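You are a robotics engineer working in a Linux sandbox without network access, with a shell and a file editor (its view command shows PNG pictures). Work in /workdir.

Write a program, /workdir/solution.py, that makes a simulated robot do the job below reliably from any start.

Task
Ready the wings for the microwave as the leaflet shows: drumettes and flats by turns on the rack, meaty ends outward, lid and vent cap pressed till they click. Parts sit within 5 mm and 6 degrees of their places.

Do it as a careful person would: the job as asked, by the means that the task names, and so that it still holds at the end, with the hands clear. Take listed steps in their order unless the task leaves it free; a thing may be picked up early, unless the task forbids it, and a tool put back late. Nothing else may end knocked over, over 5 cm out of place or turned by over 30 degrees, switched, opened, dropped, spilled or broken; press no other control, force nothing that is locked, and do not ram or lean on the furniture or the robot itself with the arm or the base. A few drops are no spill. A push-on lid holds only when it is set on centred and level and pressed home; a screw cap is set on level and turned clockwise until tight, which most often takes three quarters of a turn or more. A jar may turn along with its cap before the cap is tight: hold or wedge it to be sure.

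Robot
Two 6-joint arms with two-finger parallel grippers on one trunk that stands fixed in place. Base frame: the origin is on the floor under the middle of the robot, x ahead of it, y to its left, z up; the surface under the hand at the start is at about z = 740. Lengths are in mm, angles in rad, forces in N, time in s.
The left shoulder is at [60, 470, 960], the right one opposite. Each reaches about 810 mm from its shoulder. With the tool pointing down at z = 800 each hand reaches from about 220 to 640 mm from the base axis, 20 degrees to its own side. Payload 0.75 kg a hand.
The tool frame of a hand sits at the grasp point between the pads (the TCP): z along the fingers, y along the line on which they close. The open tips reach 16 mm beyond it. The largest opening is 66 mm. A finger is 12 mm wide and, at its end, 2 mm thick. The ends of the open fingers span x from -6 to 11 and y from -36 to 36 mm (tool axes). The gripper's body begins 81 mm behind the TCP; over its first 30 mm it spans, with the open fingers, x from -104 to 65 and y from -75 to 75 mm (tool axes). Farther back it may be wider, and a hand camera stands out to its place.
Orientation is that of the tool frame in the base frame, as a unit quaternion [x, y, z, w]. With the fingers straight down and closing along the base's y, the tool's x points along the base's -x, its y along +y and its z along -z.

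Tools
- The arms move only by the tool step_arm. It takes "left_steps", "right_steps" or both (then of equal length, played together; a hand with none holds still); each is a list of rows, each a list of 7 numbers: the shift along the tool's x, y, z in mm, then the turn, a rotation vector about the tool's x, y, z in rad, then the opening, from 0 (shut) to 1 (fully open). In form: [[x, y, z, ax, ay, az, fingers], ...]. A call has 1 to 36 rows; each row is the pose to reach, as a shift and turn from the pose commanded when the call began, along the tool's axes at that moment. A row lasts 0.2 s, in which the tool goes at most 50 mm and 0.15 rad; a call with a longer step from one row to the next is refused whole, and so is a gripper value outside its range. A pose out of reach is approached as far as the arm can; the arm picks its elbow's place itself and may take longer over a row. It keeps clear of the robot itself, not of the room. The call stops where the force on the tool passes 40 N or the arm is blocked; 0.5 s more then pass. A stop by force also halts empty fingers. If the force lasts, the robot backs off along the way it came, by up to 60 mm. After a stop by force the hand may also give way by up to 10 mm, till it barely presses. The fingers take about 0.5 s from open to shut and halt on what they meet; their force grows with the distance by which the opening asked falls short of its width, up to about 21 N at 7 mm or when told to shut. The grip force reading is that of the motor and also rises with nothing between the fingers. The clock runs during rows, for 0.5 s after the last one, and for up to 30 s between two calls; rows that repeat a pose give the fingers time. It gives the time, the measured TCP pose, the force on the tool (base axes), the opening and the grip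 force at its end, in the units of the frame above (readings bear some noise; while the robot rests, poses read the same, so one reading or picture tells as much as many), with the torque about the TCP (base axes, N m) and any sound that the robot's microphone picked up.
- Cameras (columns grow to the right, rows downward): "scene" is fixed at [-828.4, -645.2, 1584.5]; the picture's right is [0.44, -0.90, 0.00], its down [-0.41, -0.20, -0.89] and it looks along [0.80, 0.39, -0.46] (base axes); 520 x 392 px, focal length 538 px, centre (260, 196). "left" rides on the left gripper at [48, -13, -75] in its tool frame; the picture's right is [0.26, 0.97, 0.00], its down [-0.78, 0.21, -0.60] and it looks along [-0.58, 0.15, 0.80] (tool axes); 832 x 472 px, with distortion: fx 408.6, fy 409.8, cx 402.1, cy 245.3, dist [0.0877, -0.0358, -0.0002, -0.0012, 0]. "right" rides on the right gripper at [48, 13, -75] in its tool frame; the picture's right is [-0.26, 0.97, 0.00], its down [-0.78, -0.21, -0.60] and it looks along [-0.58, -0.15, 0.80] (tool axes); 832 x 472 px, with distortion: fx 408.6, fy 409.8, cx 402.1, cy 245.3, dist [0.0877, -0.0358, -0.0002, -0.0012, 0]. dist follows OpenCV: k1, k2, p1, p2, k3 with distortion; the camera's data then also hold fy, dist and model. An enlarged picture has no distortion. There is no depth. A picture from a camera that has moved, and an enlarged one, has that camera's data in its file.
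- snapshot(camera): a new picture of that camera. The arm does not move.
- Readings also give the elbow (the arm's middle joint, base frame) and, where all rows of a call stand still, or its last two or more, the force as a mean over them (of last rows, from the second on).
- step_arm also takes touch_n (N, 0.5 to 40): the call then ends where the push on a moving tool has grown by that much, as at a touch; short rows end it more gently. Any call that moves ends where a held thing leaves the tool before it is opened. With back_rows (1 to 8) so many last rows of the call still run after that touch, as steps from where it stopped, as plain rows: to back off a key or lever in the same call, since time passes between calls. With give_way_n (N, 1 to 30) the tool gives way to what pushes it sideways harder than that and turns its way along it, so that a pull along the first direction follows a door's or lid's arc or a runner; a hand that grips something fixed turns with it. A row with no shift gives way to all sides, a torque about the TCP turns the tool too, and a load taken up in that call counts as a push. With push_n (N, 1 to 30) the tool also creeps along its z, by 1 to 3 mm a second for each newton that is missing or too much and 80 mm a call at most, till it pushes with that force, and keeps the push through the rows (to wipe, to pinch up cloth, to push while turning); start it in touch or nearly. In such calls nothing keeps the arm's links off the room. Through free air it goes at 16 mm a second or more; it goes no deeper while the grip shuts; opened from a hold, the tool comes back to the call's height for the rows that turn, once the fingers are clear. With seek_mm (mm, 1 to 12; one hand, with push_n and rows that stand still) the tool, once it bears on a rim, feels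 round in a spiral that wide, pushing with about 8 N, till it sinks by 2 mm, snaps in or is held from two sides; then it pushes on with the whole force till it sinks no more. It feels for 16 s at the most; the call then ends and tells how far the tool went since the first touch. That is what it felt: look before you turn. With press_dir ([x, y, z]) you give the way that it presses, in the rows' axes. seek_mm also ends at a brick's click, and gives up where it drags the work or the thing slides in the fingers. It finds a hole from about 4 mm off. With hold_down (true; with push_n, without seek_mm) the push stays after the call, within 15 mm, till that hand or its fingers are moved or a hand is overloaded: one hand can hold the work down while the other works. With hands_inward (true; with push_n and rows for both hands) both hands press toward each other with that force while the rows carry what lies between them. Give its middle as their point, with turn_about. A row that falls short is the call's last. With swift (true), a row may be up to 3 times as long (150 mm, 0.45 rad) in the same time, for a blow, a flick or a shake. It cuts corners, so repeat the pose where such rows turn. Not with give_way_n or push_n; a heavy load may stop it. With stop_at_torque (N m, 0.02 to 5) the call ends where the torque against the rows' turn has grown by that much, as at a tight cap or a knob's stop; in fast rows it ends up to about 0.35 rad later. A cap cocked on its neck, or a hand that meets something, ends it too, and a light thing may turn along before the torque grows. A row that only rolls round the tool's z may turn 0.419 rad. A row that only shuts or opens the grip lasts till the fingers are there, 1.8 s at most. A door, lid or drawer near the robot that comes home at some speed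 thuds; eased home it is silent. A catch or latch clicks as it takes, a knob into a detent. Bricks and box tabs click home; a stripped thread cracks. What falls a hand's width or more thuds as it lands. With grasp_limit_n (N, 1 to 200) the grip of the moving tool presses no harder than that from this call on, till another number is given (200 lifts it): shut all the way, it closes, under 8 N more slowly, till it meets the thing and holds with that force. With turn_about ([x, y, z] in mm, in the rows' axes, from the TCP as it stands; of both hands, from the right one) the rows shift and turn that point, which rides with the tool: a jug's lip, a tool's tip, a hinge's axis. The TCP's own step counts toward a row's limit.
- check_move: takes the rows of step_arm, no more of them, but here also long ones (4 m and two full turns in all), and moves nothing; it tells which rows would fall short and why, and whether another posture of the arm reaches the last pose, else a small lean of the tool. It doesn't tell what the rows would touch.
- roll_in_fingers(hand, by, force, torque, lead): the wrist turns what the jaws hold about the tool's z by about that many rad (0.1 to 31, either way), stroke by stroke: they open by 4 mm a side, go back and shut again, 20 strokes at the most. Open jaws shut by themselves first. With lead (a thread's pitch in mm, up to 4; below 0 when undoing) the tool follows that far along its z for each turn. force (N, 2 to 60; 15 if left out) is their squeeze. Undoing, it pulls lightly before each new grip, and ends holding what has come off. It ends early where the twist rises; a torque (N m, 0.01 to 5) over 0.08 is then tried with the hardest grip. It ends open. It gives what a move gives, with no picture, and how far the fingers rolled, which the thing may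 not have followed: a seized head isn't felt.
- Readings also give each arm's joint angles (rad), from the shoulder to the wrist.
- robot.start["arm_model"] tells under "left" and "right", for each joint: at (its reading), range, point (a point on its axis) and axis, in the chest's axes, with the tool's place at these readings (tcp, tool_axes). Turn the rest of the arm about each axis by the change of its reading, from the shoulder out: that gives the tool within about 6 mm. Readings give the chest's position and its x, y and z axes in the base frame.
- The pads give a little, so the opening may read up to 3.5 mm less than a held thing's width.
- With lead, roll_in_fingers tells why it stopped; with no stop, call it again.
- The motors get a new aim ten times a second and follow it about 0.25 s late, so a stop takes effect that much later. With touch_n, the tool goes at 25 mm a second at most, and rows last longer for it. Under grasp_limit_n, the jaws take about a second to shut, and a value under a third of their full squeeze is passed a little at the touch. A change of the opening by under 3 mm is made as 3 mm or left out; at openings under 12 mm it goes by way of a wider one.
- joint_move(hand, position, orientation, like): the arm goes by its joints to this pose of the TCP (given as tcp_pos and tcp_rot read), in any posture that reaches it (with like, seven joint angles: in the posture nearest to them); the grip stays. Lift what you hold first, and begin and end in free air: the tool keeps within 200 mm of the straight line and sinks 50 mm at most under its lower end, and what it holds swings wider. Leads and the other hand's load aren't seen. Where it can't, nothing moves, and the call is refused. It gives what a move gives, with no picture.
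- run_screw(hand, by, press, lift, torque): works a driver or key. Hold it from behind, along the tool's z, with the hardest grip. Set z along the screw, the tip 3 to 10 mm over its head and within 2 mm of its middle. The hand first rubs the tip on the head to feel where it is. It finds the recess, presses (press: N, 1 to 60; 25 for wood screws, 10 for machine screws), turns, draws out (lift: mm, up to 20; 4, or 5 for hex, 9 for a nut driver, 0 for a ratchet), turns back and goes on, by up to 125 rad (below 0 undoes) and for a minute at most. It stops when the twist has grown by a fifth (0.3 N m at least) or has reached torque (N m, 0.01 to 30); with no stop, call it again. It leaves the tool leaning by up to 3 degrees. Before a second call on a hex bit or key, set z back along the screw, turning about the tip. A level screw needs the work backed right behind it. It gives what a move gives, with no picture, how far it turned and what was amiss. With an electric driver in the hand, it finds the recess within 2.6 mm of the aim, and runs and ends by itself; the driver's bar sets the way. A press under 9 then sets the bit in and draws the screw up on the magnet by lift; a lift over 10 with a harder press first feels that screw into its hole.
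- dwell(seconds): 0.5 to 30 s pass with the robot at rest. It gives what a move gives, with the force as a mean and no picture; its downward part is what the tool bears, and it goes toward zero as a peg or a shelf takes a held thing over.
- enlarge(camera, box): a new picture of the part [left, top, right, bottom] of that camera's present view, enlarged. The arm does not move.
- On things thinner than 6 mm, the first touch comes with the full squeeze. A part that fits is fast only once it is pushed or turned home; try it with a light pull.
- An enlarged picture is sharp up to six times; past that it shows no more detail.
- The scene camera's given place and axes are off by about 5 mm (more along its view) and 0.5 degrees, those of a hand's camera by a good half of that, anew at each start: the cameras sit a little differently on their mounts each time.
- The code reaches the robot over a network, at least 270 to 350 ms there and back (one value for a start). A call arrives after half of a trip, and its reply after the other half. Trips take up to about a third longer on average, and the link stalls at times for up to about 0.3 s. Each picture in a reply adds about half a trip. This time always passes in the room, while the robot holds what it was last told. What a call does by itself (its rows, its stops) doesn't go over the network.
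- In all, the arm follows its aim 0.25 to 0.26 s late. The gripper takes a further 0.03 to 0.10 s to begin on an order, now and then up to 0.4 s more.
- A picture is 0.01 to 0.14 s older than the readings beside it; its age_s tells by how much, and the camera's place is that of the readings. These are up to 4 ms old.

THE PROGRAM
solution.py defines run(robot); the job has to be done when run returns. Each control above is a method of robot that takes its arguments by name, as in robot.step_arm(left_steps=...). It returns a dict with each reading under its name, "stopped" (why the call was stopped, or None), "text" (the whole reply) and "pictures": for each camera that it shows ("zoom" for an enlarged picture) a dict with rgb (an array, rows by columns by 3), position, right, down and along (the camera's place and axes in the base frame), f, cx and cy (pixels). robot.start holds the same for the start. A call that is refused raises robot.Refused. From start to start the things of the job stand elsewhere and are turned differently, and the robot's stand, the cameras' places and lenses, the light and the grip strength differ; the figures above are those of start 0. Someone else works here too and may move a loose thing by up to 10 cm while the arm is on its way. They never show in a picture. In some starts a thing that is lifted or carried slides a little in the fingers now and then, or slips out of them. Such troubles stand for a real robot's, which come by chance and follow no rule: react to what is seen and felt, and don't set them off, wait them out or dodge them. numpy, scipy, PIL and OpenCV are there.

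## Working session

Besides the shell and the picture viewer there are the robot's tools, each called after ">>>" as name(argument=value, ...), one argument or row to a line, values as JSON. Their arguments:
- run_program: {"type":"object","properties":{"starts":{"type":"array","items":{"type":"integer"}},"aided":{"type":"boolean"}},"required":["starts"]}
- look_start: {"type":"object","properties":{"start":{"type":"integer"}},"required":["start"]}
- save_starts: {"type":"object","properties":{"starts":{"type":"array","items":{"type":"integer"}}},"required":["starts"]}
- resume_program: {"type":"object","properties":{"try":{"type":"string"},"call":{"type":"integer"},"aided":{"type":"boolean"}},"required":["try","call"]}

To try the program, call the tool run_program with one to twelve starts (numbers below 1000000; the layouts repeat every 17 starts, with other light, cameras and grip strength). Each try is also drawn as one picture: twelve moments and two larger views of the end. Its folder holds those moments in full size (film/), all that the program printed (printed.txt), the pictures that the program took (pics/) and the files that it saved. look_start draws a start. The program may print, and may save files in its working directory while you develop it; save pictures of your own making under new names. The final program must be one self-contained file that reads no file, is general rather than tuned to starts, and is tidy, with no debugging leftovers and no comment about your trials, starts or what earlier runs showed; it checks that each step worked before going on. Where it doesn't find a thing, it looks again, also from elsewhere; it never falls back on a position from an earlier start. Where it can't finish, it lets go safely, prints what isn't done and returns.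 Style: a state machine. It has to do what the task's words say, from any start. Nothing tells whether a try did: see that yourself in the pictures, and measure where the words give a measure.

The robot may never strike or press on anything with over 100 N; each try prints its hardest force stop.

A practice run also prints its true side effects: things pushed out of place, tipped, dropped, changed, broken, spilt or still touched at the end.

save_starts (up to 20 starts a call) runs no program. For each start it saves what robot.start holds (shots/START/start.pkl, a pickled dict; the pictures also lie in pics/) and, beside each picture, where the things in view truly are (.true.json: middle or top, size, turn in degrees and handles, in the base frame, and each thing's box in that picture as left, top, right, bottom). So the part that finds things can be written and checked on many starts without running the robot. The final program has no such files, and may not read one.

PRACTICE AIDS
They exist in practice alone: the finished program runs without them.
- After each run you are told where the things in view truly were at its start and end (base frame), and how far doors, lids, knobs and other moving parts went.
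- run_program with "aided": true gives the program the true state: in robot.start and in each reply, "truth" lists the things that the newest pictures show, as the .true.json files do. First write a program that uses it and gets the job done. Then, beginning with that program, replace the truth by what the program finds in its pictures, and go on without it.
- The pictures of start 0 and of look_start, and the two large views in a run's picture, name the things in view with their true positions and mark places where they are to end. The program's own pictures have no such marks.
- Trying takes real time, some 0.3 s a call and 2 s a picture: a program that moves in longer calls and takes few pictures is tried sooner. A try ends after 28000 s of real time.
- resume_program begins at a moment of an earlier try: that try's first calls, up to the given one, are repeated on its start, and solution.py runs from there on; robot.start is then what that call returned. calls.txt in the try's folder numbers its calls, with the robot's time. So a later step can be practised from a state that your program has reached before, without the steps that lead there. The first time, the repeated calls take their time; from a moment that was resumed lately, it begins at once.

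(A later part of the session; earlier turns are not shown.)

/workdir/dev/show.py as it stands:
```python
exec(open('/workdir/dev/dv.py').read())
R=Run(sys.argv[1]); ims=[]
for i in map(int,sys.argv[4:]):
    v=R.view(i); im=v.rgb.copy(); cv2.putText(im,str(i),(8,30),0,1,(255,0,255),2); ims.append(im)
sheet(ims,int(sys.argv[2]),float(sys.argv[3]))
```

View /workdir/runs/018_start0/film.png

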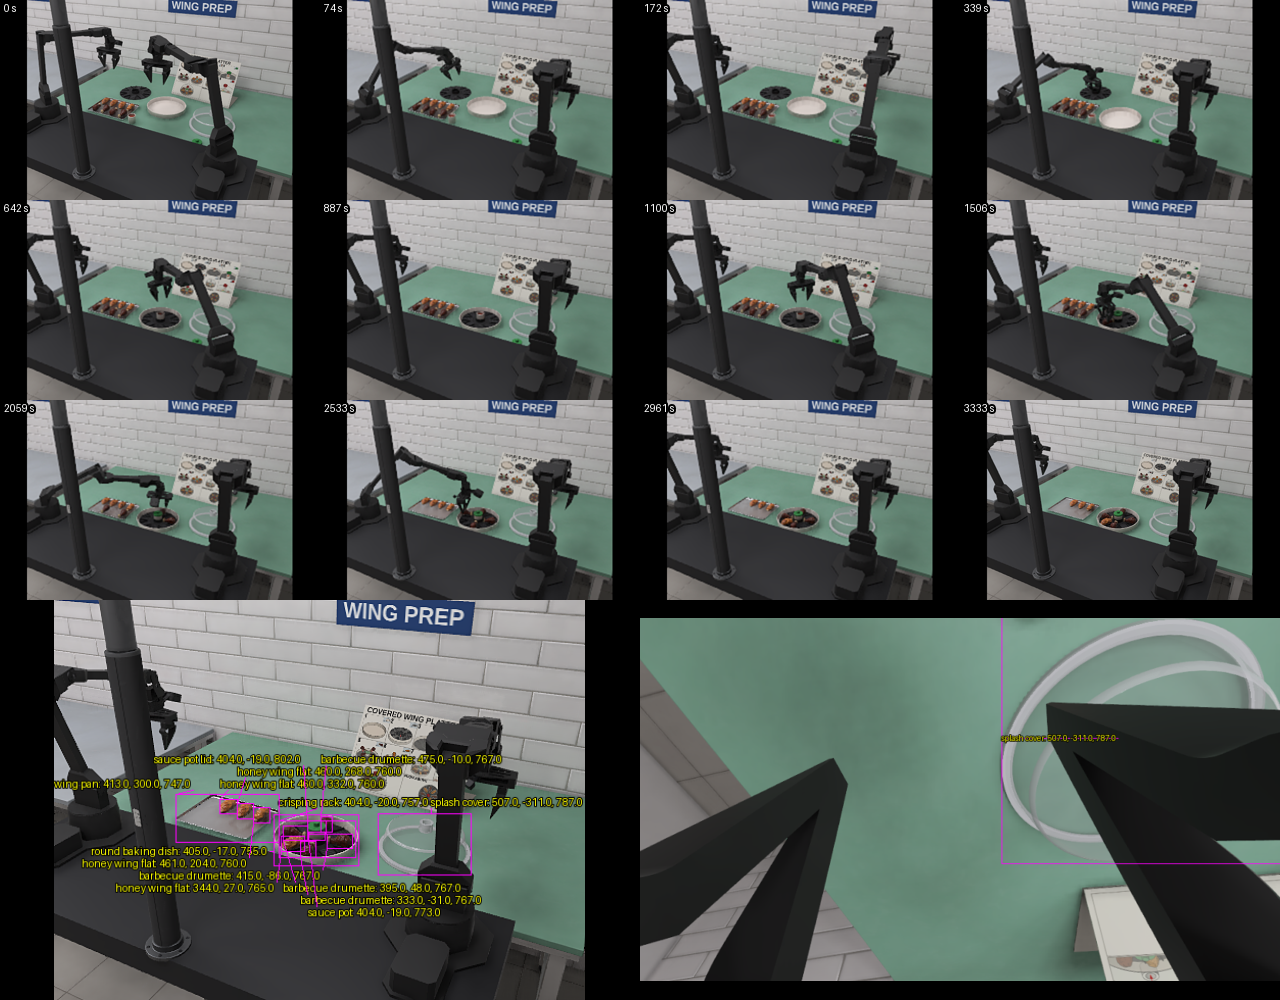

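```bash
cd /workdir; awk '/STATE lid/{f=1} f' runs/018_start0/trace.txt | cut -c1-330 | head -150
```

```text
595 L157 STATE lid clicked on cpu 47
598 L158   sight right rack [416.3 -36.  745. ] err [ 3.3 -7.   0. ] yaw -0.2 tilt 0.0/0 0.87/494
614 L162   sight left dish [416.5 -36.5 740. ] err [ 3.5 -7.5  0. ] yaw 2.9 tilt 0.0/0 0.98/46
614 L162 approach left dish tool [364.  45. 777.] lean 0 q [-0.95  0.98  1.11 -0.01  1.05 -1.06]
620 L162  reached [ 0.12 -0.2   0.19 -0.17 -0.22  0.43]
625 L162 dragged left [-10.  15.]
631 L163   sight right rack [408.3 -24.  745. ] err [ 4.3 -6.   0. ] yaw -0.5 tilt 0.0/0 0.87/494
644 L167   sight right lid [ 306.7 -299.1  740. ] err [-0.3 -6.1  0. ] yaw 12.0 tilt 0.0/0 0.97/57
649 L168   sight right lid [ 306.7 -299.1  740. ] err [-0.3 -6.1  0. ] yaw 12.0 tilt 0.0/0 0.94/65
649 L168 approach right lid tool [ 308. -298.  768.] lean 0 q [ 0.61  0.52  2.09  0.04  0.53 -0.02]
654 L168  reached [-0.15  0.11  1.27  0.32 -0.01  0.11]
656 L169   held lid [ 1.8  0.  29.6] [ 306.  -300.2  739.4] err [-0.  -6.2 -0.6] yaw 11.0 tilt 0.1/0 0.89/40 0.64/28 w 16.6
661 L170   held lid [ 2.5  0.2 28.5] [406.2 -26.9 819.8] err [ 3.2 -6.9  0.8] yaw 11.6 tilt 0.6/1 0.78/35 0.76/34 w 16.6
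661 L170   sight right rack [408.1 -24.2 745. ] err [ 4.1 -6.2  0. ] yaw -0.6 tilt 0.0/0 0.76/142
663 L171   held lid [ 2.5  0.3 28.1] [406.8 -24.1 803. ] err [ 2.8 -7.1  1. ] yaw 11.8 tilt 0.1/0 0.75/33 0.82/37 w 16.6
663 L171   sight right rack [408.1 -24.1 745. ] err [ 4.1 -6.1  0. ] yaw -0.6 tilt 0.0/0 0.77/142
666 L172   held lid [ 3.9  0.4 27.4] [407.8 -24.7 792.8] err [ 2.8 -7.7  4.8] yaw 11.6 tilt 6.7/5 0.51/23 0.83/38 w 16.6
667 L172  lowered False [-0.7  -0.43 14.27 -3.12  7.   -0.65] q [0.9  1.14 0.62 0.05 1.4  0.28] F [-6.9, -9.9, -0.3]
669 L173   held lid [ 3.9  0.4 27.4] [406.4 -27.4 799.7] err [ 3.4 -7.4  1.7] yaw 11.6 tilt 0.9/2 0.74/34 0.76/34 w 16.6
669 L173   sight right rack [408.4 -24.2 745. ] err [ 4.4 -6.2  0. ] yaw -0.6 tilt 0.0/0 0.73/128
672 L174   held lid [ 4.1  0.4 27.3] [408.4 -24.1 792.1] err [ 3.4 -7.1  2.1] yaw 12.0 tilt 0.8/1 0.78/35 0.84/38 w 16.6
672 L174  lowered True [0.31 0.75 2.06 0.79 0.06 0.  ] q [ 0.93  1.02  0.9  -0.02  1.1   0.33] F [2.4, 2.9, 6.4]
673 L174   !! heard: snap
674 L174  pressed 1 [(array([-4., -8., -1.]), array([403.5, -19.7, 831.2])), (array([2., 3., 6.]), array([403.8, -19.4, 819.1])), (array([ 6.,  7., 15.]), array([403.6, -19.9, 817.6])), (array([5., 8., 4.]), array([404.6, -18.5, 817.9]))]
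681 L175   sight right rack [408.6 -23.4 745. ] err [ 3.6 -6.4  0. ] yaw -0.6 tilt 0.0/0 0.85/451
681 L175   sight right lid None 0.51/35 0.51/35
684 L176   sight right rack [408.7 -23.4 745. ] err [ 3.7 -6.4  0. ] yaw -0.6 tilt 0.0/0 0.81/427
684 L176   sight right lid [409.5 -22.6 790. ] err [ 4.5 -6.6  0. ] yaw 11.7 tilt 0.0/0 0.75/52
684 L176 STATE dish in reach of both arms cpu 52
687 L177   sight right rack [408.7 -23.4 745. ] err [ 3.7 -6.4  0. ] yaw -0.6 tilt 0.0/0 0.85/460
702 L181   sight left rack [410.2 -23.7 745. ] err [ 5.2 -6.7  0. ] yaw -0.1 tilt 0.0/0 0.92/507
707 L182   sight right rack [408.8 -23.4 745. ] err [ 3.8 -6.4  0. ] yaw -0.6 tilt 0.0/0 0.85/454
707 L182 STATE drumettes on the rack cpu 54
712 L183   sight left rack [409.  -23.3 745. ] err [ 4.  -6.3  0. ] yaw -0.1 tilt 0.0/0 0.93/468
712 L183   sight left dish [408.6 -23.1 740. ] err [ 3.6 -6.1  0. ] yaw 2.9 tilt 0.0/0 1.00/73
715 L184   wing flat [463.6 261.2 743.7] err [ 3.6 -6.8 -0.3] yaw -0.4 tilt 0.5/0 sure 0.33
715 L184   wing flat [463.8 197.1 744.3] err [ 2.8 -6.9  0.3] yaw -0.4 tilt 0.4/0 sure 0.33
715 L184   wing flat [463.  325.2 744.4] err [ 3.  -6.8  0.4] yaw -0.5 tilt 0.3/0 sure 0.32
718 L185   wing drumette [370.6 388.4 744.3] err [ 3.6 -7.6  0.3] yaw -0.9 tilt 0.3/0 sure 0.50
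718 L185   wing drumette [370.8 260.5 743.7] err [ 3.8 -7.5 -0.3] yaw -0.1 tilt 0.2/0 sure 0.31
718 L185   wing drumette [368.8 197.7 743.4] err [ 3.8 -6.3 -0.6] yaw -0.7 tilt 0.9/0 sure 0.39
718 L185   wing drumette [368.5 325.2 743.7] err [ 3.5 -6.8 -0.3] yaw -0.2 tilt 0.9/0 sure 0.44
718 L185   wing flat [463.7 261.2 744.1] err [ 3.7 -6.8  0.1] yaw -0.3 tilt 0.4/0 sure 0.27
718 L185   wing flat [463.4 389.3 743.9] err [ 3.4 -6.7 -0.1] yaw -0.2 tilt 0.3/0 sure 0.20
718 L185   wing flat [463.6 197.1 744.1] err [ 2.6 -6.9  0.1] yaw -0.9 tilt 0.5/0 sure 0.24
722 L186   wing drumette [370.9 388.6 744.7] err [ 3.9 -7.4  0.7] yaw 0.1 tilt 1.2/0 sure 0.34
722 L186 approach left drumette tool [357. 388. 771.] lean 1 q [-0.25  0.5   2.11 -0.03  0.52 -0.34]
729 L186  reached [ 2.02 -0.29  0.78 -0.15 -0.72  0.15]
731 L187   held drumette [-9.5 -0.3 27.5] [371.2 387.3 744.8] err [ 4.2 -6.7  0.8] yaw -0.1 tilt 1.1/0 0.72/39 0.78/43 w 33.5
736 L188   held drumette [-8.3 -0.3 26.6] [344.4  12.6 780.3] err [ 2.4 -5.4  2.3] yaw 0.1 tilt 0.4/1 0.76/42 0.69/37 w 33.5
736 L188   sight left rack [409.4 -23.4 745. ] err [ 4.4 -6.4  0. ] yaw 0.0 tilt 0.0/0 0.75/88
738 L189   held drumette [-8.3 -0.4 25.9] [347.4  13.6 760.8] err [ 2.4 -5.4  2.8] yaw 0.0 tilt 0.8/1 0.74/40 0.74/40 w 33.5
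738 L189   sight left rack [410.  -23.7 745. ] err [ 5.  -6.7  0. ] yaw 0.0 tilt 0.0/0 0.75/78
742 L190   held drumette [-8.6 -0.3 25.8] [349.1  10.5 750.3] err [ 3.1 -6.5  1.3] yaw 0.3 tilt 0.4/0 0.72/39 0.69/37 w 33.5
742 L190  lowered True [ 1.23 -0.22  2.33 -0.37  0.    0.26] q [-1.02  1.01  1.07  0.    1.04 -0.54] F [0.0, -0.6, 6.8]
745 L190 MOVED drumette corrections 0
745 L190 STATE drumettes on the rack cpu 57
749 L191   sight left rack [409.1 -23.3 745. ] err [ 4.1 -6.3  0. ] yaw -0.1 tilt 0.0/0 0.89/433
749 L191   sight left dish [408.7 -23.  740. ] err [ 3.7 -6.   0. ] yaw 2.9 tilt 0.0/0 0.99/72
749 L191   wing drumette [351.    9.8 748.2] err [ 5.  -7.2 -0.8] yaw -0.3 tilt 0.6/0 sure 0.42
755 L192   wing drumette [349.1  11.9 750.7] err [ 3.1 -5.1  1.7] yaw -0.8 tilt 0.8/0 sure 0.40
755 L192 approach right drumette tool [337.  19. 777.] lean 1 q [1.06 1.18 0.74 0.03 1.24 1.55]
762 L192  reached [-0.64 -0.59 -2.02 -1.47  0.65 -0.02]
764 L193   held drumette [-10.2   2.8  22.1] [348.2  13.7 752.7] err [ 2.2 -2.3  4.7] yaw -2.0 tilt 3.7/3 0.45/24 0.71/37 w 35.1
770 L194   held drumette [-10.2   3.3  22.3] [427.5 -91.9 781.9] err [ 4.5 -9.9  3.9] yaw -1.9 tilt 0.3/2 0.57/28 0.65/32 w 33.3
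770 L194   sight right rack None 0.50/81
770 L194   sight right dish [408.8 -23.4 740. ] err [ 3.8 -6.4  0. ] yaw 2.9 tilt 0.0/0 0.83/20
772 L195   held drumette [-10.2   3.3  22.3] [427.6 -92.  762.7] err [  4.6 -10.    3.7] yaw -2.2 tilt 0.5/2 0.67/33 0.69/33 w 33.3
772 L195   sight right rack None 0.36/45
772 L195   sight right dish None 1.00/14
772 L195 SETBACK the place for the drumette is not to be seen
781 L195 STATE drumettes on the rack cpu 60
787 L196   sight left rack [410.6 -20.4 745. ] err [ 4.6 -6.4  0. ] yaw 0.3 tilt 0.0/0 0.91/446
787 L196   sight left dish [409.  -23.2 740. ] err [ 4.  -6.2  0. ] yaw 2.9 tilt 0.0/0 0.99/72
787 L196   wing drumette [352.7  14.6 748.2] err [ 4.7 -6.4 -0.8] yaw 0.1 tilt 0.5/0 sure 0.54
793 L197   wing drumette [351.2  16.2 750.2] err [ 3.2 -4.8  1.2] yaw -0.5 tilt 0.8/0 sure 0.31
793 L197 approach right drumette tool [339.  22. 777.] lean 1 q [1.06 1.2  0.7  0.03 1.26 1.47]
797 L197  reached [ 0.37 -0.08  0.8   0.71 -0.5  -0.26]
799 L198   held drumette [-14.4   0.   27.4] [352.6  19.3 750.7] err [ 3.6 -4.7  1.7] yaw -0.7 tilt 0.9/0 0.52/26 0.60/30 w 33.5
805 L199   held drumette [-14.1   0.1  27.2] [430.4 -89.3 782.8] err [ 4.4 -9.3  2.8] yaw -1.1 tilt 0.3/1 0.63/32 0.63/32 w 33.5
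805 L199   sight right rack [410.  -19.1 745. ] err [ 4.  -6.1  0. ] yaw -0.5 tilt 0.0/0 0.62/72
807 L200   held drumette [-13.2   1.   26.3] [427.1 -89.6 765.2] err [  4.1 -10.6   3.2] yaw -1.5 tilt 3.7/1 0.57/29 0.76/39 w 33.5
807 L200   sight right rack [410.  -18.7 745. ] err [ 4.  -5.7  0. ] yaw -1.3 tilt 0.0/0 0.63/65
809 L201   held drumette [-13.5   1.   26.6] [425.9 -87.6 762.3] err [ 4.9 -9.6  3.3] yaw -2.0 tilt 0.3/3 0.61/31 0.63/32 w 33.5
809 L201   sight right rack [409.9 -18.5 745. ] err [ 3.9 -5.5  0. ] yaw -0.5 tilt 0.0/0 0.58/56
815 L202   held drumette [-14.    0.9  26.9] [428.7 -84.5 751.4] err [ 4.7 -8.5  3.4] yaw -1.4 tilt 1.2/4 0.67/33 0.76/37 w 33.5
815 L202  lowered True [ 0.98  2.72  3.43  1.06 -0.66 -0.9 ] q [ 0.78  0.98  1.13  0.06  0.96 -1.08] F [-7.3, -8.9, 5.3]
818 L202 MOVED drumette corrections 0
818 L202 STATE drumettes on the rack cpu 62
824 L203   sight left rack [411. -20. 745.] err [ 5. -7.  0.] yaw 0.1 tilt 0.0/0 0.91/426
824 L203   sight left dish [409.  -23.2 740. ] err [ 4.  -6.2  0. ] yaw 2.9 tilt 0.0/0 0.99/73
824 L203   wing drumette [430.6 -81.2 748.5] err [ 4.6 -6.2 -0.5] yaw -1.9 tilt 1.1/0 sure 0.23
830 L204   wing drumette [429.4 -83.3 749.8] err [ 3.4 -8.3  0.8] yaw -0.4 tilt 1.0/0 sure 0.30
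830 L204 approach right drumette tool [433. -96. 777.] lean 1 q [ 0.79  1.05  1.    0.03  1.11 -1.05]
836 L204  reached [-0.28 -0.28 -0.33  0.21  0.12  0.68]
838 L205   held drumette [-11.9   0.7  26.2] [431.5 -83.4 750.7] err [ 4.5 -9.4  1.7] yaw -0.6 tilt 0.7/0 0.73/37 0.75/38 w 33.5
841 L206   held drumette [-11.7   0.9  26. ] [427.9 -89.2 780.9] err [ 4.9 -9.2  1.9] yaw -0.7 tilt 0.6/0 0.67/34 0.71/36 w 33.5
841 L206   sight right rack [410.1 -18.6 745. ] err [ 4.1 -5.6  0. ] yaw -1.0 tilt 0.0/0 0.61/76
843 L207   held drumette [-11.5   0.9  26. ] [428.5 -88.2 763.8] err [ 4.5 -9.2  2.8] yaw -1.3 tilt 0.1/1 0.76/39 0.67/34 w 33.5
843 L207   sight right rack [410.  -18.8 745. ] err [ 4.  -5.8  0. ] yaw -0.8 tilt 0.0/0 0.58/67
849 L208   held drumette [-11.6   0.7  25.4] [428.1 -87.  750.2] err [ 5.1 -9.   1.2] yaw -0.8 tilt 0.4/0 0.63/33 0.65/34 w 33.8
849 L208  lowered True [ 0.7   0.59  2.21  0.33 -0.16 -0.02] q [ 0.78  1.02  1.06  0.04  1.04 -1.05] F [1.9, 2.7, 7.9]
852 L208 MOVED drumette corrections 1
852 L208 STATE drumettes on the rack cpu 64
858 L209   sight left rack [410.5 -19.5 745. ] err [ 4.5 -6.5  0. ] yaw 0.1 tilt 0.0/0 0.93/429
858 L209   sight left dish [408.5 -22.8 740. ] err [ 3.5 -5.8  0. ] yaw 2.9 tilt 0.0/0 0.99/73
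858 L209   wing drumette [427.6 -83.6 748.7] err [ 3.6 -5.6 -0.3] yaw -0.1 tilt 0.9/0 sure 0.26
864 L210   wing drumette [427.  -85.2 749.7] err [ 3.  -7.2  0.7] yaw -0.8 tilt 1.3/0 sure 0.42
864 L210 approach right drumette tool [431. -99. 776.] lean 1 q [ 0.78  1.04  1.02  0.05  1.1  -1.06]
871 L210  reached [-0.46 -0.9  -0.77 -0.24  0.4  -0.31]
873 L211   held drumette [-14.3   1.4  23.5] [424.4 -86.7 750.9] err [ 4.4 -8.7  1.9] yaw -1.7 tilt 1.3/1 0.64/30 0.71/34 w 32.5
876 L212   held drumette [-14.4   1.7  23.4] [427.1 -90.8 779.9] err [ 4.1 -9.8  2.9] yaw -1.6 tilt 0.9/2 0.70/33 0.68/32 w 32.5
876 L212   sight right rack [405.1 -19.9 745. ] err [ 3.1 -4.9  0. ] yaw -1.5 tilt 0.0/0 0.65/84
878 L213   held drumette [-13.8   1.7  23.2] [419.8 -89.  766.1] err [ 3.8 -9.   2.1] yaw -1.1 tilt 0.4/2 0.60/28 0.57/27 w 32.5
878 L213   sight right rack [404.9 -19.5 745. ] err [ 2.9 -4.5  0. ] yaw -1.4 tilt 0.0/0 0.64/82
883 L214   held drumette [-14.    1.4  23.2] [418.8 -89.1 751. ] err [ 3.8 -8.1  3. ] yaw -0.9 tilt 1.3/2 0.73/35 0.69/33 w 32.6
883 L214  lowered True [-0.4  -0.06  2.97  1.11 -0.73  0.45] q [ 0.78  0.98  1.14  0.05  0.99 -0.94] F [-2.2, -3.2, 10.0]
886 L214 MOVED drumette corrections 2
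886 L214 STATE drumettes on the rack cpu 66
892 L215   sight left rack [405.9 -25.3 745. ] err [ 3.9 -6.3  0. ] yaw 0.2 tilt 0.0/0 0.90/418
892 L215   sight left dish [408.8 -23.2 740. ] err [ 3.8 -6.2  0. ] yaw 2.9 tilt 0.0/0 1.00/76
892 L215   wing drumette [416.7 -89.8 748.9] err [ 4.7 -5.8 -0.1] yaw -2.4 tilt 1.5/0 sure 0.34
898 L216   wing drumette [415.6 -91.7 749.4] err [ 3.6 -7.7  0.4] yaw -0.8 tilt 1.5/0 sure 0.32
898 L216 approach right drumette tool [ 418. -105.  776.] lean 2 q [ 0.8   1.    1.1   0.03  1.07 -0.95]
905 L216  reached [-0.73 -0.53 -1.27  0.5   0.04  0.49]
907 L217   held drumette [-13.3  -0.1  23.7] [415. -93. 751.] err [ 4. -9.  2.] yaw -0.2 tilt 1.4/0 0.69/34 0.70/35 w 33.8
910 L218   held drumette [-12.8   0.1  23.3] [415.5 -96.8 781.1] err [ 4.5 -8.8  3.1] yaw -0.6 tilt 0.2/1 0.69/35 0.68/34 w 33.8
910 L218   sight right rack None 0.37/40
910 L218   sight right dish [408.1 -23.3 740. ] err [ 3.1 -6.3  0. ] yaw 2.9 tilt 0.0/0 0.89/24
912 L219   held drumette [-12.6   0.3  23.2] [414.7 -99.  760.9] err [ 3.7 -9.   2.9] yaw -1.1 tilt 0.6/1 0.68/34 0.66/33 w 33.8
912 L219   sight right rack None 0.44/32
912 L219   sight right dish None 0.42/13
912 L219 SETBACK the place for the drumette is not to be seen
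918 L219 STATE drumettes on the rack cpu 69
924 L220   sight left rack [405.8 -25.2 745. ] err [ 3.8 -6.2  0. ] yaw 0.2 tilt 0.0/0 0.92/420
924 L220   sight left dish [408.7 -23.1 740. ] err [ 3.7 -6.1  0. ] yaw 2.9 tilt 0.0/0 1.00/75
924 L220   wing drumette [417.1 -88.  748.7] err [ 5.1 -6.  -0.3] yaw -2.3 tilt 0.6/0 sure 0.36
930 L221   wing drumette [415.8 -89.2 749.7] err [ 3.8 -7.2  0.7] yaw -0.7 tilt 0.6/0 sure 0.29
930 L221 approach right drumette tool [ 419. -103.  776.] lean 1 q [ 0.8   0.99  1.1   0.04  1.05 -1.  ]
937 L221  reached [-0.84  0.27 -0.21  0.32  0.15  0.41]
939 L222   held drumette [-12.9  -0.   24.1] [413.5 -90.4 750.7] err [ 3.5 -8.4  1.7] yaw -0.6 tilt 0.5/0 0.69/35 0.76/38 w 33.9
942 L223   held drumette [-11.9   0.9  24.7] [416.2 -98.3 780.6] err [  3.2 -10.3   4.6] yaw -2.2 tilt 3.7/3 0.62/31 0.75/38 w 33.8
942 L223   sight right rack None 0.40/43
942 L223   sight right dish [408.2 -23.1 740. ] err [ 3.2 -6.1  0. ] yaw 2.9 tilt 0.0/0 0.90/26
944 L224   held drumette [-12.1   0.9  24.9] [415.7 -94.2 764.3] err [ 3.7 -9.2  3.3] yaw -1.1 tilt 0.1/3 0.66/33 0.69/34 w 33.8
944 L224   sight right rack None 0.41/43
944 L224   sight right dish [408.4 -23.6 740. ] err [ 3.4 -6.6  0. ] yaw 2.9 tilt 0.0/0 0.92/23
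947 L225   held drumette [-11.9   0.6  24.6] [420.  -93.8 751.7] err [ 4.  -8.8  3.7] yaw -1.1 tilt 0.5/4 0.63/31 0.63/31 w 33.8
947 L225  lowered True [ 3.07  2.09  3.69  0.51 -0.16  0.62] q [ 0.77  0.95  1.19  0.08  0.94 -1.05] F [-7.1, -7.6, 3.9]
950 L225 MOVED drumette corrections 4
```

```bash
cd /workdir; awk '/STATE lid/{f=1} f' runs/018_start0/trace.txt | cut -c1-230 | sed -n '151,420p' | grep -v "wing drumette\|wing flat\|STATE\|sight left dish \[" | head -150
```

```text
956 L226   sight left rack [406.1 -24.9 745. ] err [ 4.1 -5.9  0. ] yaw 0.2 tilt 0.0/0 0.89/413
962 L227 approach right drumette tool [ 423. -106.  776.] lean 1 q [ 0.78  1.    1.09  0.06  1.07 -0.98]
968 L227  reached [ 0.17 -0.51 -0.33  0.17 -0.19 -0.05]
970 L228   held drumette [-12.6   0.9  25.9] [420.7 -93.2 750.9] err [ 3.7 -9.2  1.9] yaw -0.6 tilt 1.4/0 0.66/33 0.72/36 w 33.5
973 L229   held drumette [-12.3   1.1  25.6] [416.4 -96.5 781.1] err [ 3.4 -9.5  3.1] yaw -0.6 tilt 0.3/1 0.70/35 0.70/35 w 33.5
973 L229   sight right rack None 0.44/55
973 L229   sight right dish [408.  -22.9 740. ] err [ 3.  -5.9  0. ] yaw 2.9 tilt 0.0/0 0.93/25
975 L230   held drumette [-12.1   1.1  25.5] [416.6 -95.5 764.5] err [ 3.6 -9.5  2.5] yaw -0.6 tilt 0.2/2 0.68/34 0.68/34 w 33.5
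975 L230   sight right rack None 0.43/46
975 L230   sight right dish [407.7 -23.3 740. ] err [ 2.7 -6.3  0. ] yaw 2.9 tilt 0.0/0 0.75/18
979 L231   held drumette [-12.    0.9  25.3] [416.6 -94.9 750.6] err [ 3.6 -8.9  1.6] yaw -1.4 tilt 0.3/0 0.63/33 0.66/33 w 33.7
979 L231  lowered True [ 0.4   0.43  2.61  0.26 -0.2   0.36] q [ 0.79  0.97  1.15  0.04  1.01 -0.96] F [-1.4, -1.3, 7.8]
982 L231 MOVED drumette corrections 5
988 L232   sight left rack [405.9 -24.9 745. ] err [ 3.9 -6.9  0. ] yaw 0.3 tilt 0.0/0 0.88/403
995 L234 approach left drumette tool [360. 259. 772.] lean 20 q [-0.52  0.77  1.61 -0.17  1.08 -0.54]
1002 L234  reached [ 1.45  0.06  0.61 -0.41 -0.2   0.21]
1004 L235   held drumette [-18.6  -0.9  22.8] [371.7 260.1 744.7] err [ 4.7 -6.9  0.7] yaw 0.3 tilt 0.9/0 0.76/42 0.72/39 w 32.5
1010 L236   held drumette [-18.3  -1.1  22.4] [473.8 -12.3 779.5] err [ 3.8 -4.3  1.5] yaw 0.3 tilt 0.6/1 0.76/42 0.78/42 w 32.5
1010 L236   sight left rack [405.8 -24.6 745. ] err [ 3.8 -6.6  0. ] yaw 0.3 tilt 0.0/0 0.74/50
1012 L237   held drumette [-18.2  -0.9  22.2] [477.4 -12.8 764.2] err [ 4.4 -4.8  2.2] yaw 0.3 tilt 0.3/2 0.85/46 0.81/44 w 32.5
1012 L237   sight left rack [405.5 -24.7 745. ] err [ 3.5 -6.7  0. ] yaw 0.4 tilt 0.0/0 0.69/37
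1018 L238   held drumette [-18.3  -0.7  22. ] [476.3 -14.1 750.1] err [ 4.3 -4.1  1.1] yaw -0.3 tilt 0.4/1 0.80/43 0.91/49 w 32.5
1018 L238  lowered True [ 0.78 -0.97  2.09  0.2  -0.29  0.3 ] q [-0.93  1.34  0.43  0.29  1.16  1.92] F [4.1, -3.6, 3.5]
1021 L238 MOVED drumette corrections 5
1026 L239   sight left rack [406.2 -24.8 745. ] err [ 4.2 -5.8  0. ] yaw 0.3 tilt 0.0/0 0.90/367
1033 L241 approach left drumette tool [388. 327. 770.] lean 2 q [-0.39  0.62  1.88 -0.01  0.68 -0.49]
1040 L241  reached [-0.98  0.7  -0.44 -0.32 -0.08  0.42]
1042 L242   held drumette [16.3 -0.5 25.8] [370.2 327.2 743.3] err [ 5.2 -5.8 -0.7] yaw 0.1 tilt 1.8/0 0.61/25 0.66/27 w 33.5
1048 L243   held drumette [16.9 -0.6 25.3] [338.1 -35.  779.7] err [ 3.1 -6.   2.7] yaw 0.6 tilt 0.5/3 0.75/30 0.77/30 w 33.5
1048 L243   sight left rack [407.1 -24.6 745. ] err [ 5.1 -5.6  0. ] yaw 0.3 tilt 0.0/0 0.60/79
1050 L244   held drumette [17.9 -0.5 24.2] [337.6 -35.8 764.4] err [ 4.6 -4.8  2.4] yaw 0.3 tilt 0.4/2 0.75/30 0.72/29 w 33.5
1050 L244   sight left rack None 0.55/68
1050 L244   sight left dish None 0.67/10
1050 L244 SETBACK the place for the drumette is not to be seen
1063 L245   sight left rack [406.4 -25.2 745. ] err [ 4.4 -6.2  0. ] yaw 0.3 tilt 0.0/0 0.92/369
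1070 L247 approach left drumette tool [391. 327. 770.] lean 2 q [-0.39  0.62  1.87 -0.02  0.68 -0.5 ]
1077 L247  reached [-0.65 -0.05 -0.51 -0.36 -0.95  0.43]
1079 L248   held drumette [16.1 -0.3 24.6] [373.2 327.2 744.1] err [ 5.2 -5.8  0.1] yaw 0.8 tilt 1.7/0 0.62/26 0.68/28 w 33.8
1085 L249   held drumette [17.1 -0.4 23.6] [335.7 -34.1 780.8] err [ 3.7 -5.1  1.8] yaw -0.3 tilt 0.8/2 0.74/29 0.82/32 w 33.8
1085 L249   sight left rack [407.2 -24.7 745. ] err [ 5.2 -5.7  0. ] yaw 0.4 tilt 0.0/0 0.57/75
1087 L250   held drumette [17.4 -0.5 22.7] [338.1 -35.2 763.3] err [ 4.1 -5.2  3.3] yaw -0.3 tilt 0.3/2 0.78/31 0.80/32 w 33.8
1087 L250   sight left rack [407.4 -24.8 745. ] err [ 5.4 -5.8  0. ] yaw 0.3 tilt 0.0/0 0.62/76
1093 L251   held drumette [17.1 -0.4 21.9] [335.1 -35.1 748.5] err [ 4.1 -5.1 -0.5] yaw -0.1 tilt 0.6/0 0.73/30 0.79/31 w 33.9
1093 L251  lowered True [-2.26  1.13  0.54  0.29  0.47  1.54] q [-1.09  1.19  0.72 -0.02  1.25  1.83] F [5.0, -8.0, 6.0]
1096 L251 MOVED drumette corrections 5
1100 L252   sight left rack [406.9 -25.8 745. ] err [ 4.9 -6.8  0. ] yaw -0.1 tilt 0.0/0 0.92/318
1108 L254 approach left drumette tool [386. 197. 773.] lean 1 q [-0.7   0.74  1.62  0.02  0.79  2.42]
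1115 L254  reached [-0.59 -0.27 -0.2   0.75  0.93 -0.16]
1117 L255   held drumette [-14.1   0.2  26.5] [370.3 200.3 746. ] err [ 5.3 -4.7  2. ] yaw -0.3 tilt 1.3/0 0.75/38 0.79/42 w 33.4
1122 L256   held drumette [-13.5   0.4  26.6] [392.9  45.  780. ] err [ 3.9 -5.   2. ] yaw -0.4 tilt 0.5/1 0.65/34 0.71/36 w 33.4
1122 L256   sight left rack [407.  -26.5 745. ] err [ 5.  -7.5  0. ] yaw -0.2 tilt 0.0/0 0.69/72
1124 L257   held drumette [-13.2   0.2  26.3] [393.6  45.  762.3] err [ 3.6 -4.   2.3] yaw -0.2 tilt 0.4/1 0.73/38 0.79/42 w 33.4
1124 L257   sight left rack [407.1 -26.8 745. ] err [ 5.1 -7.8  0. ] yaw 1.4 tilt 0.0/0 0.64/54
1130 L258   held drumette [-13.6   0.3  26.5] [395.   39.3 750.6] err [ 3.  -4.7  1.6] yaw -0.0 tilt 0.9/1 0.67/35 0.71/37 w 33.3
1130 L258  lowered True [ 1.91 -3.54  2.65  0.74  0.55 -1.39] q [-0.89  1.03  1.03 -0.03  1.09  0.5 ] F [-8.3, 10.5, 3.0]
1133 L258 MOVED drumette corrections 5
1137 L259   sight left rack [406.7 -26.1 745. ] err [ 4.7 -7.1  0. ] yaw -0.1 tilt 0.0/0 0.89/279
1140 L260   sight left rack [406.7 -25.9 745. ] err [ 4.7 -6.9  0. ] yaw -0.2 tilt 0.0/0 0.81/294
1143 L261   sight left rack [406.6 -26.3 745. ] err [ 4.6 -7.3  0. ] yaw -0.1 tilt 0.0/0 0.87/348
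1147 L262 approach left drumette tool [393.  53. 777.] lean 1 q [-0.89  1.02  1.05 -0.01  1.06  0.46]
1151 L262  reached [-0.38 -0.32  0.99 -0.37 -0.15 -0.49]
1153 L263   held drumette [-12.2  -0.8  27.6] [393.7  38.9 750.5] err [ 2.7 -5.1  1.5] yaw 0.1 tilt 4.6/0 0.62/33 0.78/42 w 32.8
1156 L264   held drumette [-11.8  -0.9  27.5] [391.9  44.2 781.4] err [ 3.9 -4.8  3.4] yaw -0.2 tilt 0.3/4 0.74/40 0.77/40 w 32.8
1156 L264   sight left rack [407.  -26.6 745. ] err [ 5.  -7.6  0. ] yaw 0.0 tilt 0.0/0 0.73/88
1158 L265   held drumette [-11.7  -0.9  27.6] [394.9  45.7 760.8] err [ 3.9 -4.3  2.8] yaw -0.1 tilt 0.6/4 0.72/39 0.77/40 w 32.8
1158 L265   sight left rack [407.3 -26.5 745. ] err [ 5.3 -7.5  0. ] yaw -0.1 tilt 0.0/0 0.61/51
1164 L266   held drumette [-11.8  -0.9  27.3] [396.4  43.  750.5] err [ 3.4 -5.   2.5] yaw -0.7 tilt 0.4/2 0.76/41 0.75/40 w 32.8
1164 L266  lowered True [ 1.35 -0.34  2.53  0.28 -0.25  0.4 ] q [-0.91  0.97  1.15  0.07  0.95  0.4 ] F [-0.1, 2.9, 5.4]
1167 L266 MOVED drumette corrections 6
1171 L267   sight left rack [406.8 -25.9 745. ] err [ 4.8 -6.9  0. ] yaw -0.1 tilt 0.0/0 0.89/278
1175 L268 approach left drumette tool [395.  56. 777.] lean 1 q [-0.88  1.03  1.03 -0.03  1.1   0.45]
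1182 L268  reached [ 0.1   1.56 -1.31  0.   -0.06 -0.15]
1184 L269   held drumette [-17.8  -0.5  23.4] [396.9  42.4 750.9] err [ 2.9 -4.6  1.9] yaw -0.4 tilt 1.2/0 0.77/36 0.85/41 w 33.1
1187 L270   held drumette [-17.7  -0.6  23.5] [393.   44.1 781.2] err [ 3.  -4.9  2.2] yaw -0.4 tilt 0.5/1 0.69/33 0.74/35 w 33.1
1187 L270   sight left rack [407.1 -26.5 745. ] err [ 5.1 -7.5  0. ] yaw -0.0 tilt 0.0/0 0.74/78
1189 L271   held drumette [-17.6  -0.6  23.4] [393.4  44.4 762.4] err [ 3.4 -4.6  2.4] yaw -0.6 tilt 0.1/2 0.74/35 0.79/37 w 33.1
1189 L271   sight left rack [407.4 -27.1 745. ] err [ 5.4 -8.1  0. ] yaw 0.5 tilt 0.0/0 0.70/44
1195 L272   held drumette [-17.9  -0.6  23.1] [394.9  40.4 750.9] err [ 2.9 -4.6  1.9] yaw -0.8 tilt 0.7/0 0.74/34 0.79/37 w 33.0
1195 L272  lowered True [ 0.48 -2.32  2.86  0.57  0.38 -0.32] q [-0.89  1.02  1.05 -0.    1.08  0.46] F [-7.0, 9.3, 3.8]
1198 L272 MOVED drumette corrections 7
1202 L273   sight left rack [406.9 -26.4 745. ] err [ 4.9 -7.4  0. ] yaw -0.1 tilt 0.0/0 0.91/288
1206 L274 approach left drumette tool [394.  53. 777.] lean 1 q [-0.89  1.03  1.02 -0.01  1.11  0.46]
1212 L274  reached [-0.25 -0.02  0.99  0.11  0.04 -0.54]
1214 L275   held drumette [-12.9  -0.1  27.8] [397.9  40.1 750.3] err [ 3.9 -4.9  1.3] yaw -0.1 tilt 0.8/0 0.70/38 0.74/40 w 32.8
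1217 L276   held drumette [-12.5  -0.4  27.3] [394.7  45.9 780.5] err [ 3.7 -5.1  2.5] yaw -0.1 tilt 0.3/1 0.74/40 0.67/36 w 32.8
1217 L276   sight left rack [407.9 -26.5 745. ] err [ 4.9 -7.5  0. ] yaw 0.8 tilt 0.0/0 0.70/84
1219 L277   held drumette [-12.4  -0.4  27.4] [393.9  45.1 762.3] err [ 2.9 -4.9  2.3] yaw -0.1 tilt 0.6/0 0.74/40 0.72/39 w 32.8
1219 L277   sight left rack [407.6 -26.5 745. ] err [ 4.6 -7.5  0. ] yaw 0.1 tilt 0.0/0 0.69/62
1225 L278   held drumette [-12.5  -0.3  27.6] [397.6  42.2 750.2] err [ 3.6 -4.8  1.2] yaw -0.4 tilt 0.9/0 0.62/33 0.72/38 w 32.8
1225 L278  lowered True [ 1.31 -1.37  2.19  0.5   0.71  0.44] q [-0.89  1.02  1.04 -0.    1.08  0.47] F [-9.6, 9.9, 4.3]
1228 L278 MOVED drumette corrections 8
1232 L279   sight left rack [407.6 -26.3 745. ] err [ 4.6 -7.3  0. ] yaw 0.4 tilt 0.0/0 0.88/281
1236 L280 approach left drumette tool [396.  56. 777.] lean 0 q [-0.89  1.02  1.03 -0.    1.09  0.46]
1243 L280  reached [-0.58  0.12 -0.89  0.02 -0.24 -0.29]
1245 L281   held drumette [-14.4  -0.3  25. ] [396.7  43.4 750.8] err [ 3.7 -4.6  1.8] yaw -0.3 tilt 0.5/1 0.70/35 0.69/36 w 33.4
1248 L282   held drumette [-14.1  -0.3  24.7] [395.5  45.2 780.7] err [ 3.5 -4.8  1.7] yaw -0.3 tilt 0.4/1 0.69/35 0.69/36 w 33.4
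1248 L282   sight left rack [407.7 -26.7 745. ] err [ 4.7 -7.7  0. ] yaw 0.4 tilt 0.0/0 0.74/84
1250 L283   held drumette [-13.9  -0.5  24.8] [395.6  45.  762.4] err [ 2.6 -5.   2.4] yaw -0.6 tilt 0.6/0 0.78/40 0.71/36 w 33.4
1250 L283   sight left rack [407.7 -26.8 745. ] err [ 4.7 -7.8  0. ] yaw 0.4 tilt 0.0/0 0.62/56
1256 L284   held drumette [-14.3  -0.5  24.8] [396.1  40.6 750.7] err [ 2.1 -5.4  1.7] yaw -0.3 tilt 1.0/0 0.73/37 0.69/35 w 33.4
1256 L284  lowered True [-0.01 -2.66  2.73  0.63  0.84  0.31] q [-0.89  1.03  1.03 -0.01  1.09  0.47] F [-7.5, 10.2, 3.8]
1259 L284 MOVED drumette corrections 9
1263 L285   sight left rack [407.5 -26.3 745. ] err [ 4.5 -7.3  0. ] yaw 0.3 tilt 0.0/0 0.89/281
1267 L286 approach left drumette tool [395.  54. 777.] lean 1 q [-0.89  1.03  1.01 -0.01  1.11  0.47]
1274 L286  reached [ 1.23 -0.04  0.94 -0.32 -0.08 -0.25]
1276 L287   held drumette [-13.1  -0.1  27.5] [399.1  41.2 750.6] err [ 3.1 -5.8  1.6] yaw -0.2 tilt 0.9/0 0.69/37 0.66/35 w 32.9
1279 L288   held drumette [-12.9  -0.2  27.5] [394.8  44.8 781.4] err [ 2.8 -5.2  1.4] yaw 0.2 tilt 0.3/1 0.76/41 0.71/37 w 32.9
1279 L288   sight left rack [408.6 -26.8 745. ] err [ 4.6 -7.8  0. ] yaw -0.3 tilt 0.0/0 0.71/82
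1281 L289   held drumette [-12.8  -0.4  27.6] [397.9  41.5 764.2] err [ 2.9 -5.5  1.2] yaw -0.6 tilt 0.2/1 0.71/37 0.72/39 w 32.9
1281 L289   sight left rack [408.7 -26.8 745. ] err [ 4.7 -7.8  0. ] yaw -0.3 tilt 0.0/0 0.69/79
1286 L290   held drumette [-12.8  -0.2  27.9] [398.8  43.4 750.3] err [ 2.8 -5.6  1.3] yaw -0.6 tilt 0.9/1 0.75/40 0.75/39 w 32.8
1286 L290  lowered True [ 0.91 -0.06  2.27 -0.59 -0.74 -0.36] q [-0.88  1.    1.07 -0.01  1.04  0.5 ] F [-1.3, 0.0, 7.1]
1289 L290 MOVED drumette corrections 10
1293 L291   sight left rack [408.3 -26.3 745. ] err [ 4.3 -7.3  0. ] yaw -0.2 tilt 0.0/0 0.87/274
1296 L292   sight left rack [408.4 -26.2 745. ] err [ 4.4 -7.2  0. ] yaw -0.2 tilt 0.0/0 0.89/279
1303 L294 approach left flat tool [462. 389. 771.] lean 0 q [-0.18  0.72  1.67 -0.01  0.76 -0.12]
1310 L294  reached [-1.14  1.21  0.27 -0.04  0.05  0.02]
1312 L295   held flat [-5.6 -0.8 27.1] [464.3 389.8 744.8] err [ 4.3 -7.2  0.8] yaw -0.6 tilt 0.3/0 0.82/37 0.80/37 w 32.4
1317 L296   held flat [-5.3 -0.7 26.6] [352.5  18.9 780.2] err [ 3.5 -7.1  1.2] yaw -0.4 tilt 0.5/0 0.80/37 0.80/35 w 32.4
1317 L296   sight left rack [408.5 -26.4 745. ] err [ 4.5 -7.4  0. ] yaw -0.2 tilt 0.0/0 0.72/58
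1319 L297   held flat [-5.3 -0.9 26.3] [348.5  16.2 761.4] err [ 3.5 -6.8  1.4] yaw -0.0 tilt 0.7/1 0.70/32 0.76/34 w 32.4
1319 L297   sight left rack [408.2 -26.5 745. ] err [ 4.2 -7.5  0. ] yaw -0.4 tilt 0.0/0 0.71/50
1323 L298   held flat [-5.3 -0.9 26.5] [351.9  16.5 749.9] err [ 2.9 -6.5  0.9] yaw -0.1 tilt 0.1/0 0.83/38 0.82/36 w 32.4
1323 L298  lowered True [ 0.77  0.84  1.89 -0.06 -0.09  0.28] q [-1.    1.03  1.03 -0.01  1.09 -0.41] F [1.4, -3.7, 7.2]
1326 L298 MOVED flat corrections 10
1330 L299   sight left rack [408.3 -26.4 745. ] err [ 4.3 -7.4  0. ] yaw -0.2 tilt 0.0/0 0.92/274
1337 L300 approach right flat tool [350.  20. 777.] lean 2 q [ 1.03  1.21  0.67  0.07  1.27 -1.51]
1340 L300  reached [-0.72 -0.28 -0.19  1.12 -0.62  0.3 ]
1344 L300 SETBACK the fingers missed the flat
1351 L301   sight left rack [408.2 -26.8 745. ] err [ 4.2 -6.8  0. ] yaw 0.1 tilt 0.0/0 0.90/269
1354 L302   sight left rack [407.9 -26.5 745. ] err [ 3.9 -6.5  0. ] yaw 0.1 tilt 0.0/0 0.86/268
1357 L303   sight left rack [408.3 -27.  745. ] err [ 4.3 -7.   0. ] yaw 0.1 tilt 0.0/0 0.87/282
1365 L304 approach right flat tool [350.  20. 778.] lean 2 q [ 1.03  1.21  0.66  0.06  1.29 -1.5 ]
1372 L304  reached [-0.75 -0.93 -2.35  0.06  0.23 -0.12]
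1374 L305   held flat [ 7.1  0.1 25.3] [352.9  14.1 750.9] err [ 5.9 -6.9  0.9] yaw -0.8 tilt 1.6/0 0.85/35 0.78/32 w 32.4
1380 L306   held flat [ 8.   0.4 25.1] [464.5 -67.9 781.9] err [ 1.5 -3.9  0.9] yaw -1.0 tilt 0.4/2 0.76/31 0.82/33 w 32.4
1380 L306   sight right rack None 0.46/25
1380 L306   sight right dish None 1.00/15
1380 L306 SETBACK the place for the flat is not to be seen
```

```bash
cd /workdir; python3 dev/show.py 018 2 0.8 56 73 175 189 195 219 193 203
```

```text
(no output)
```

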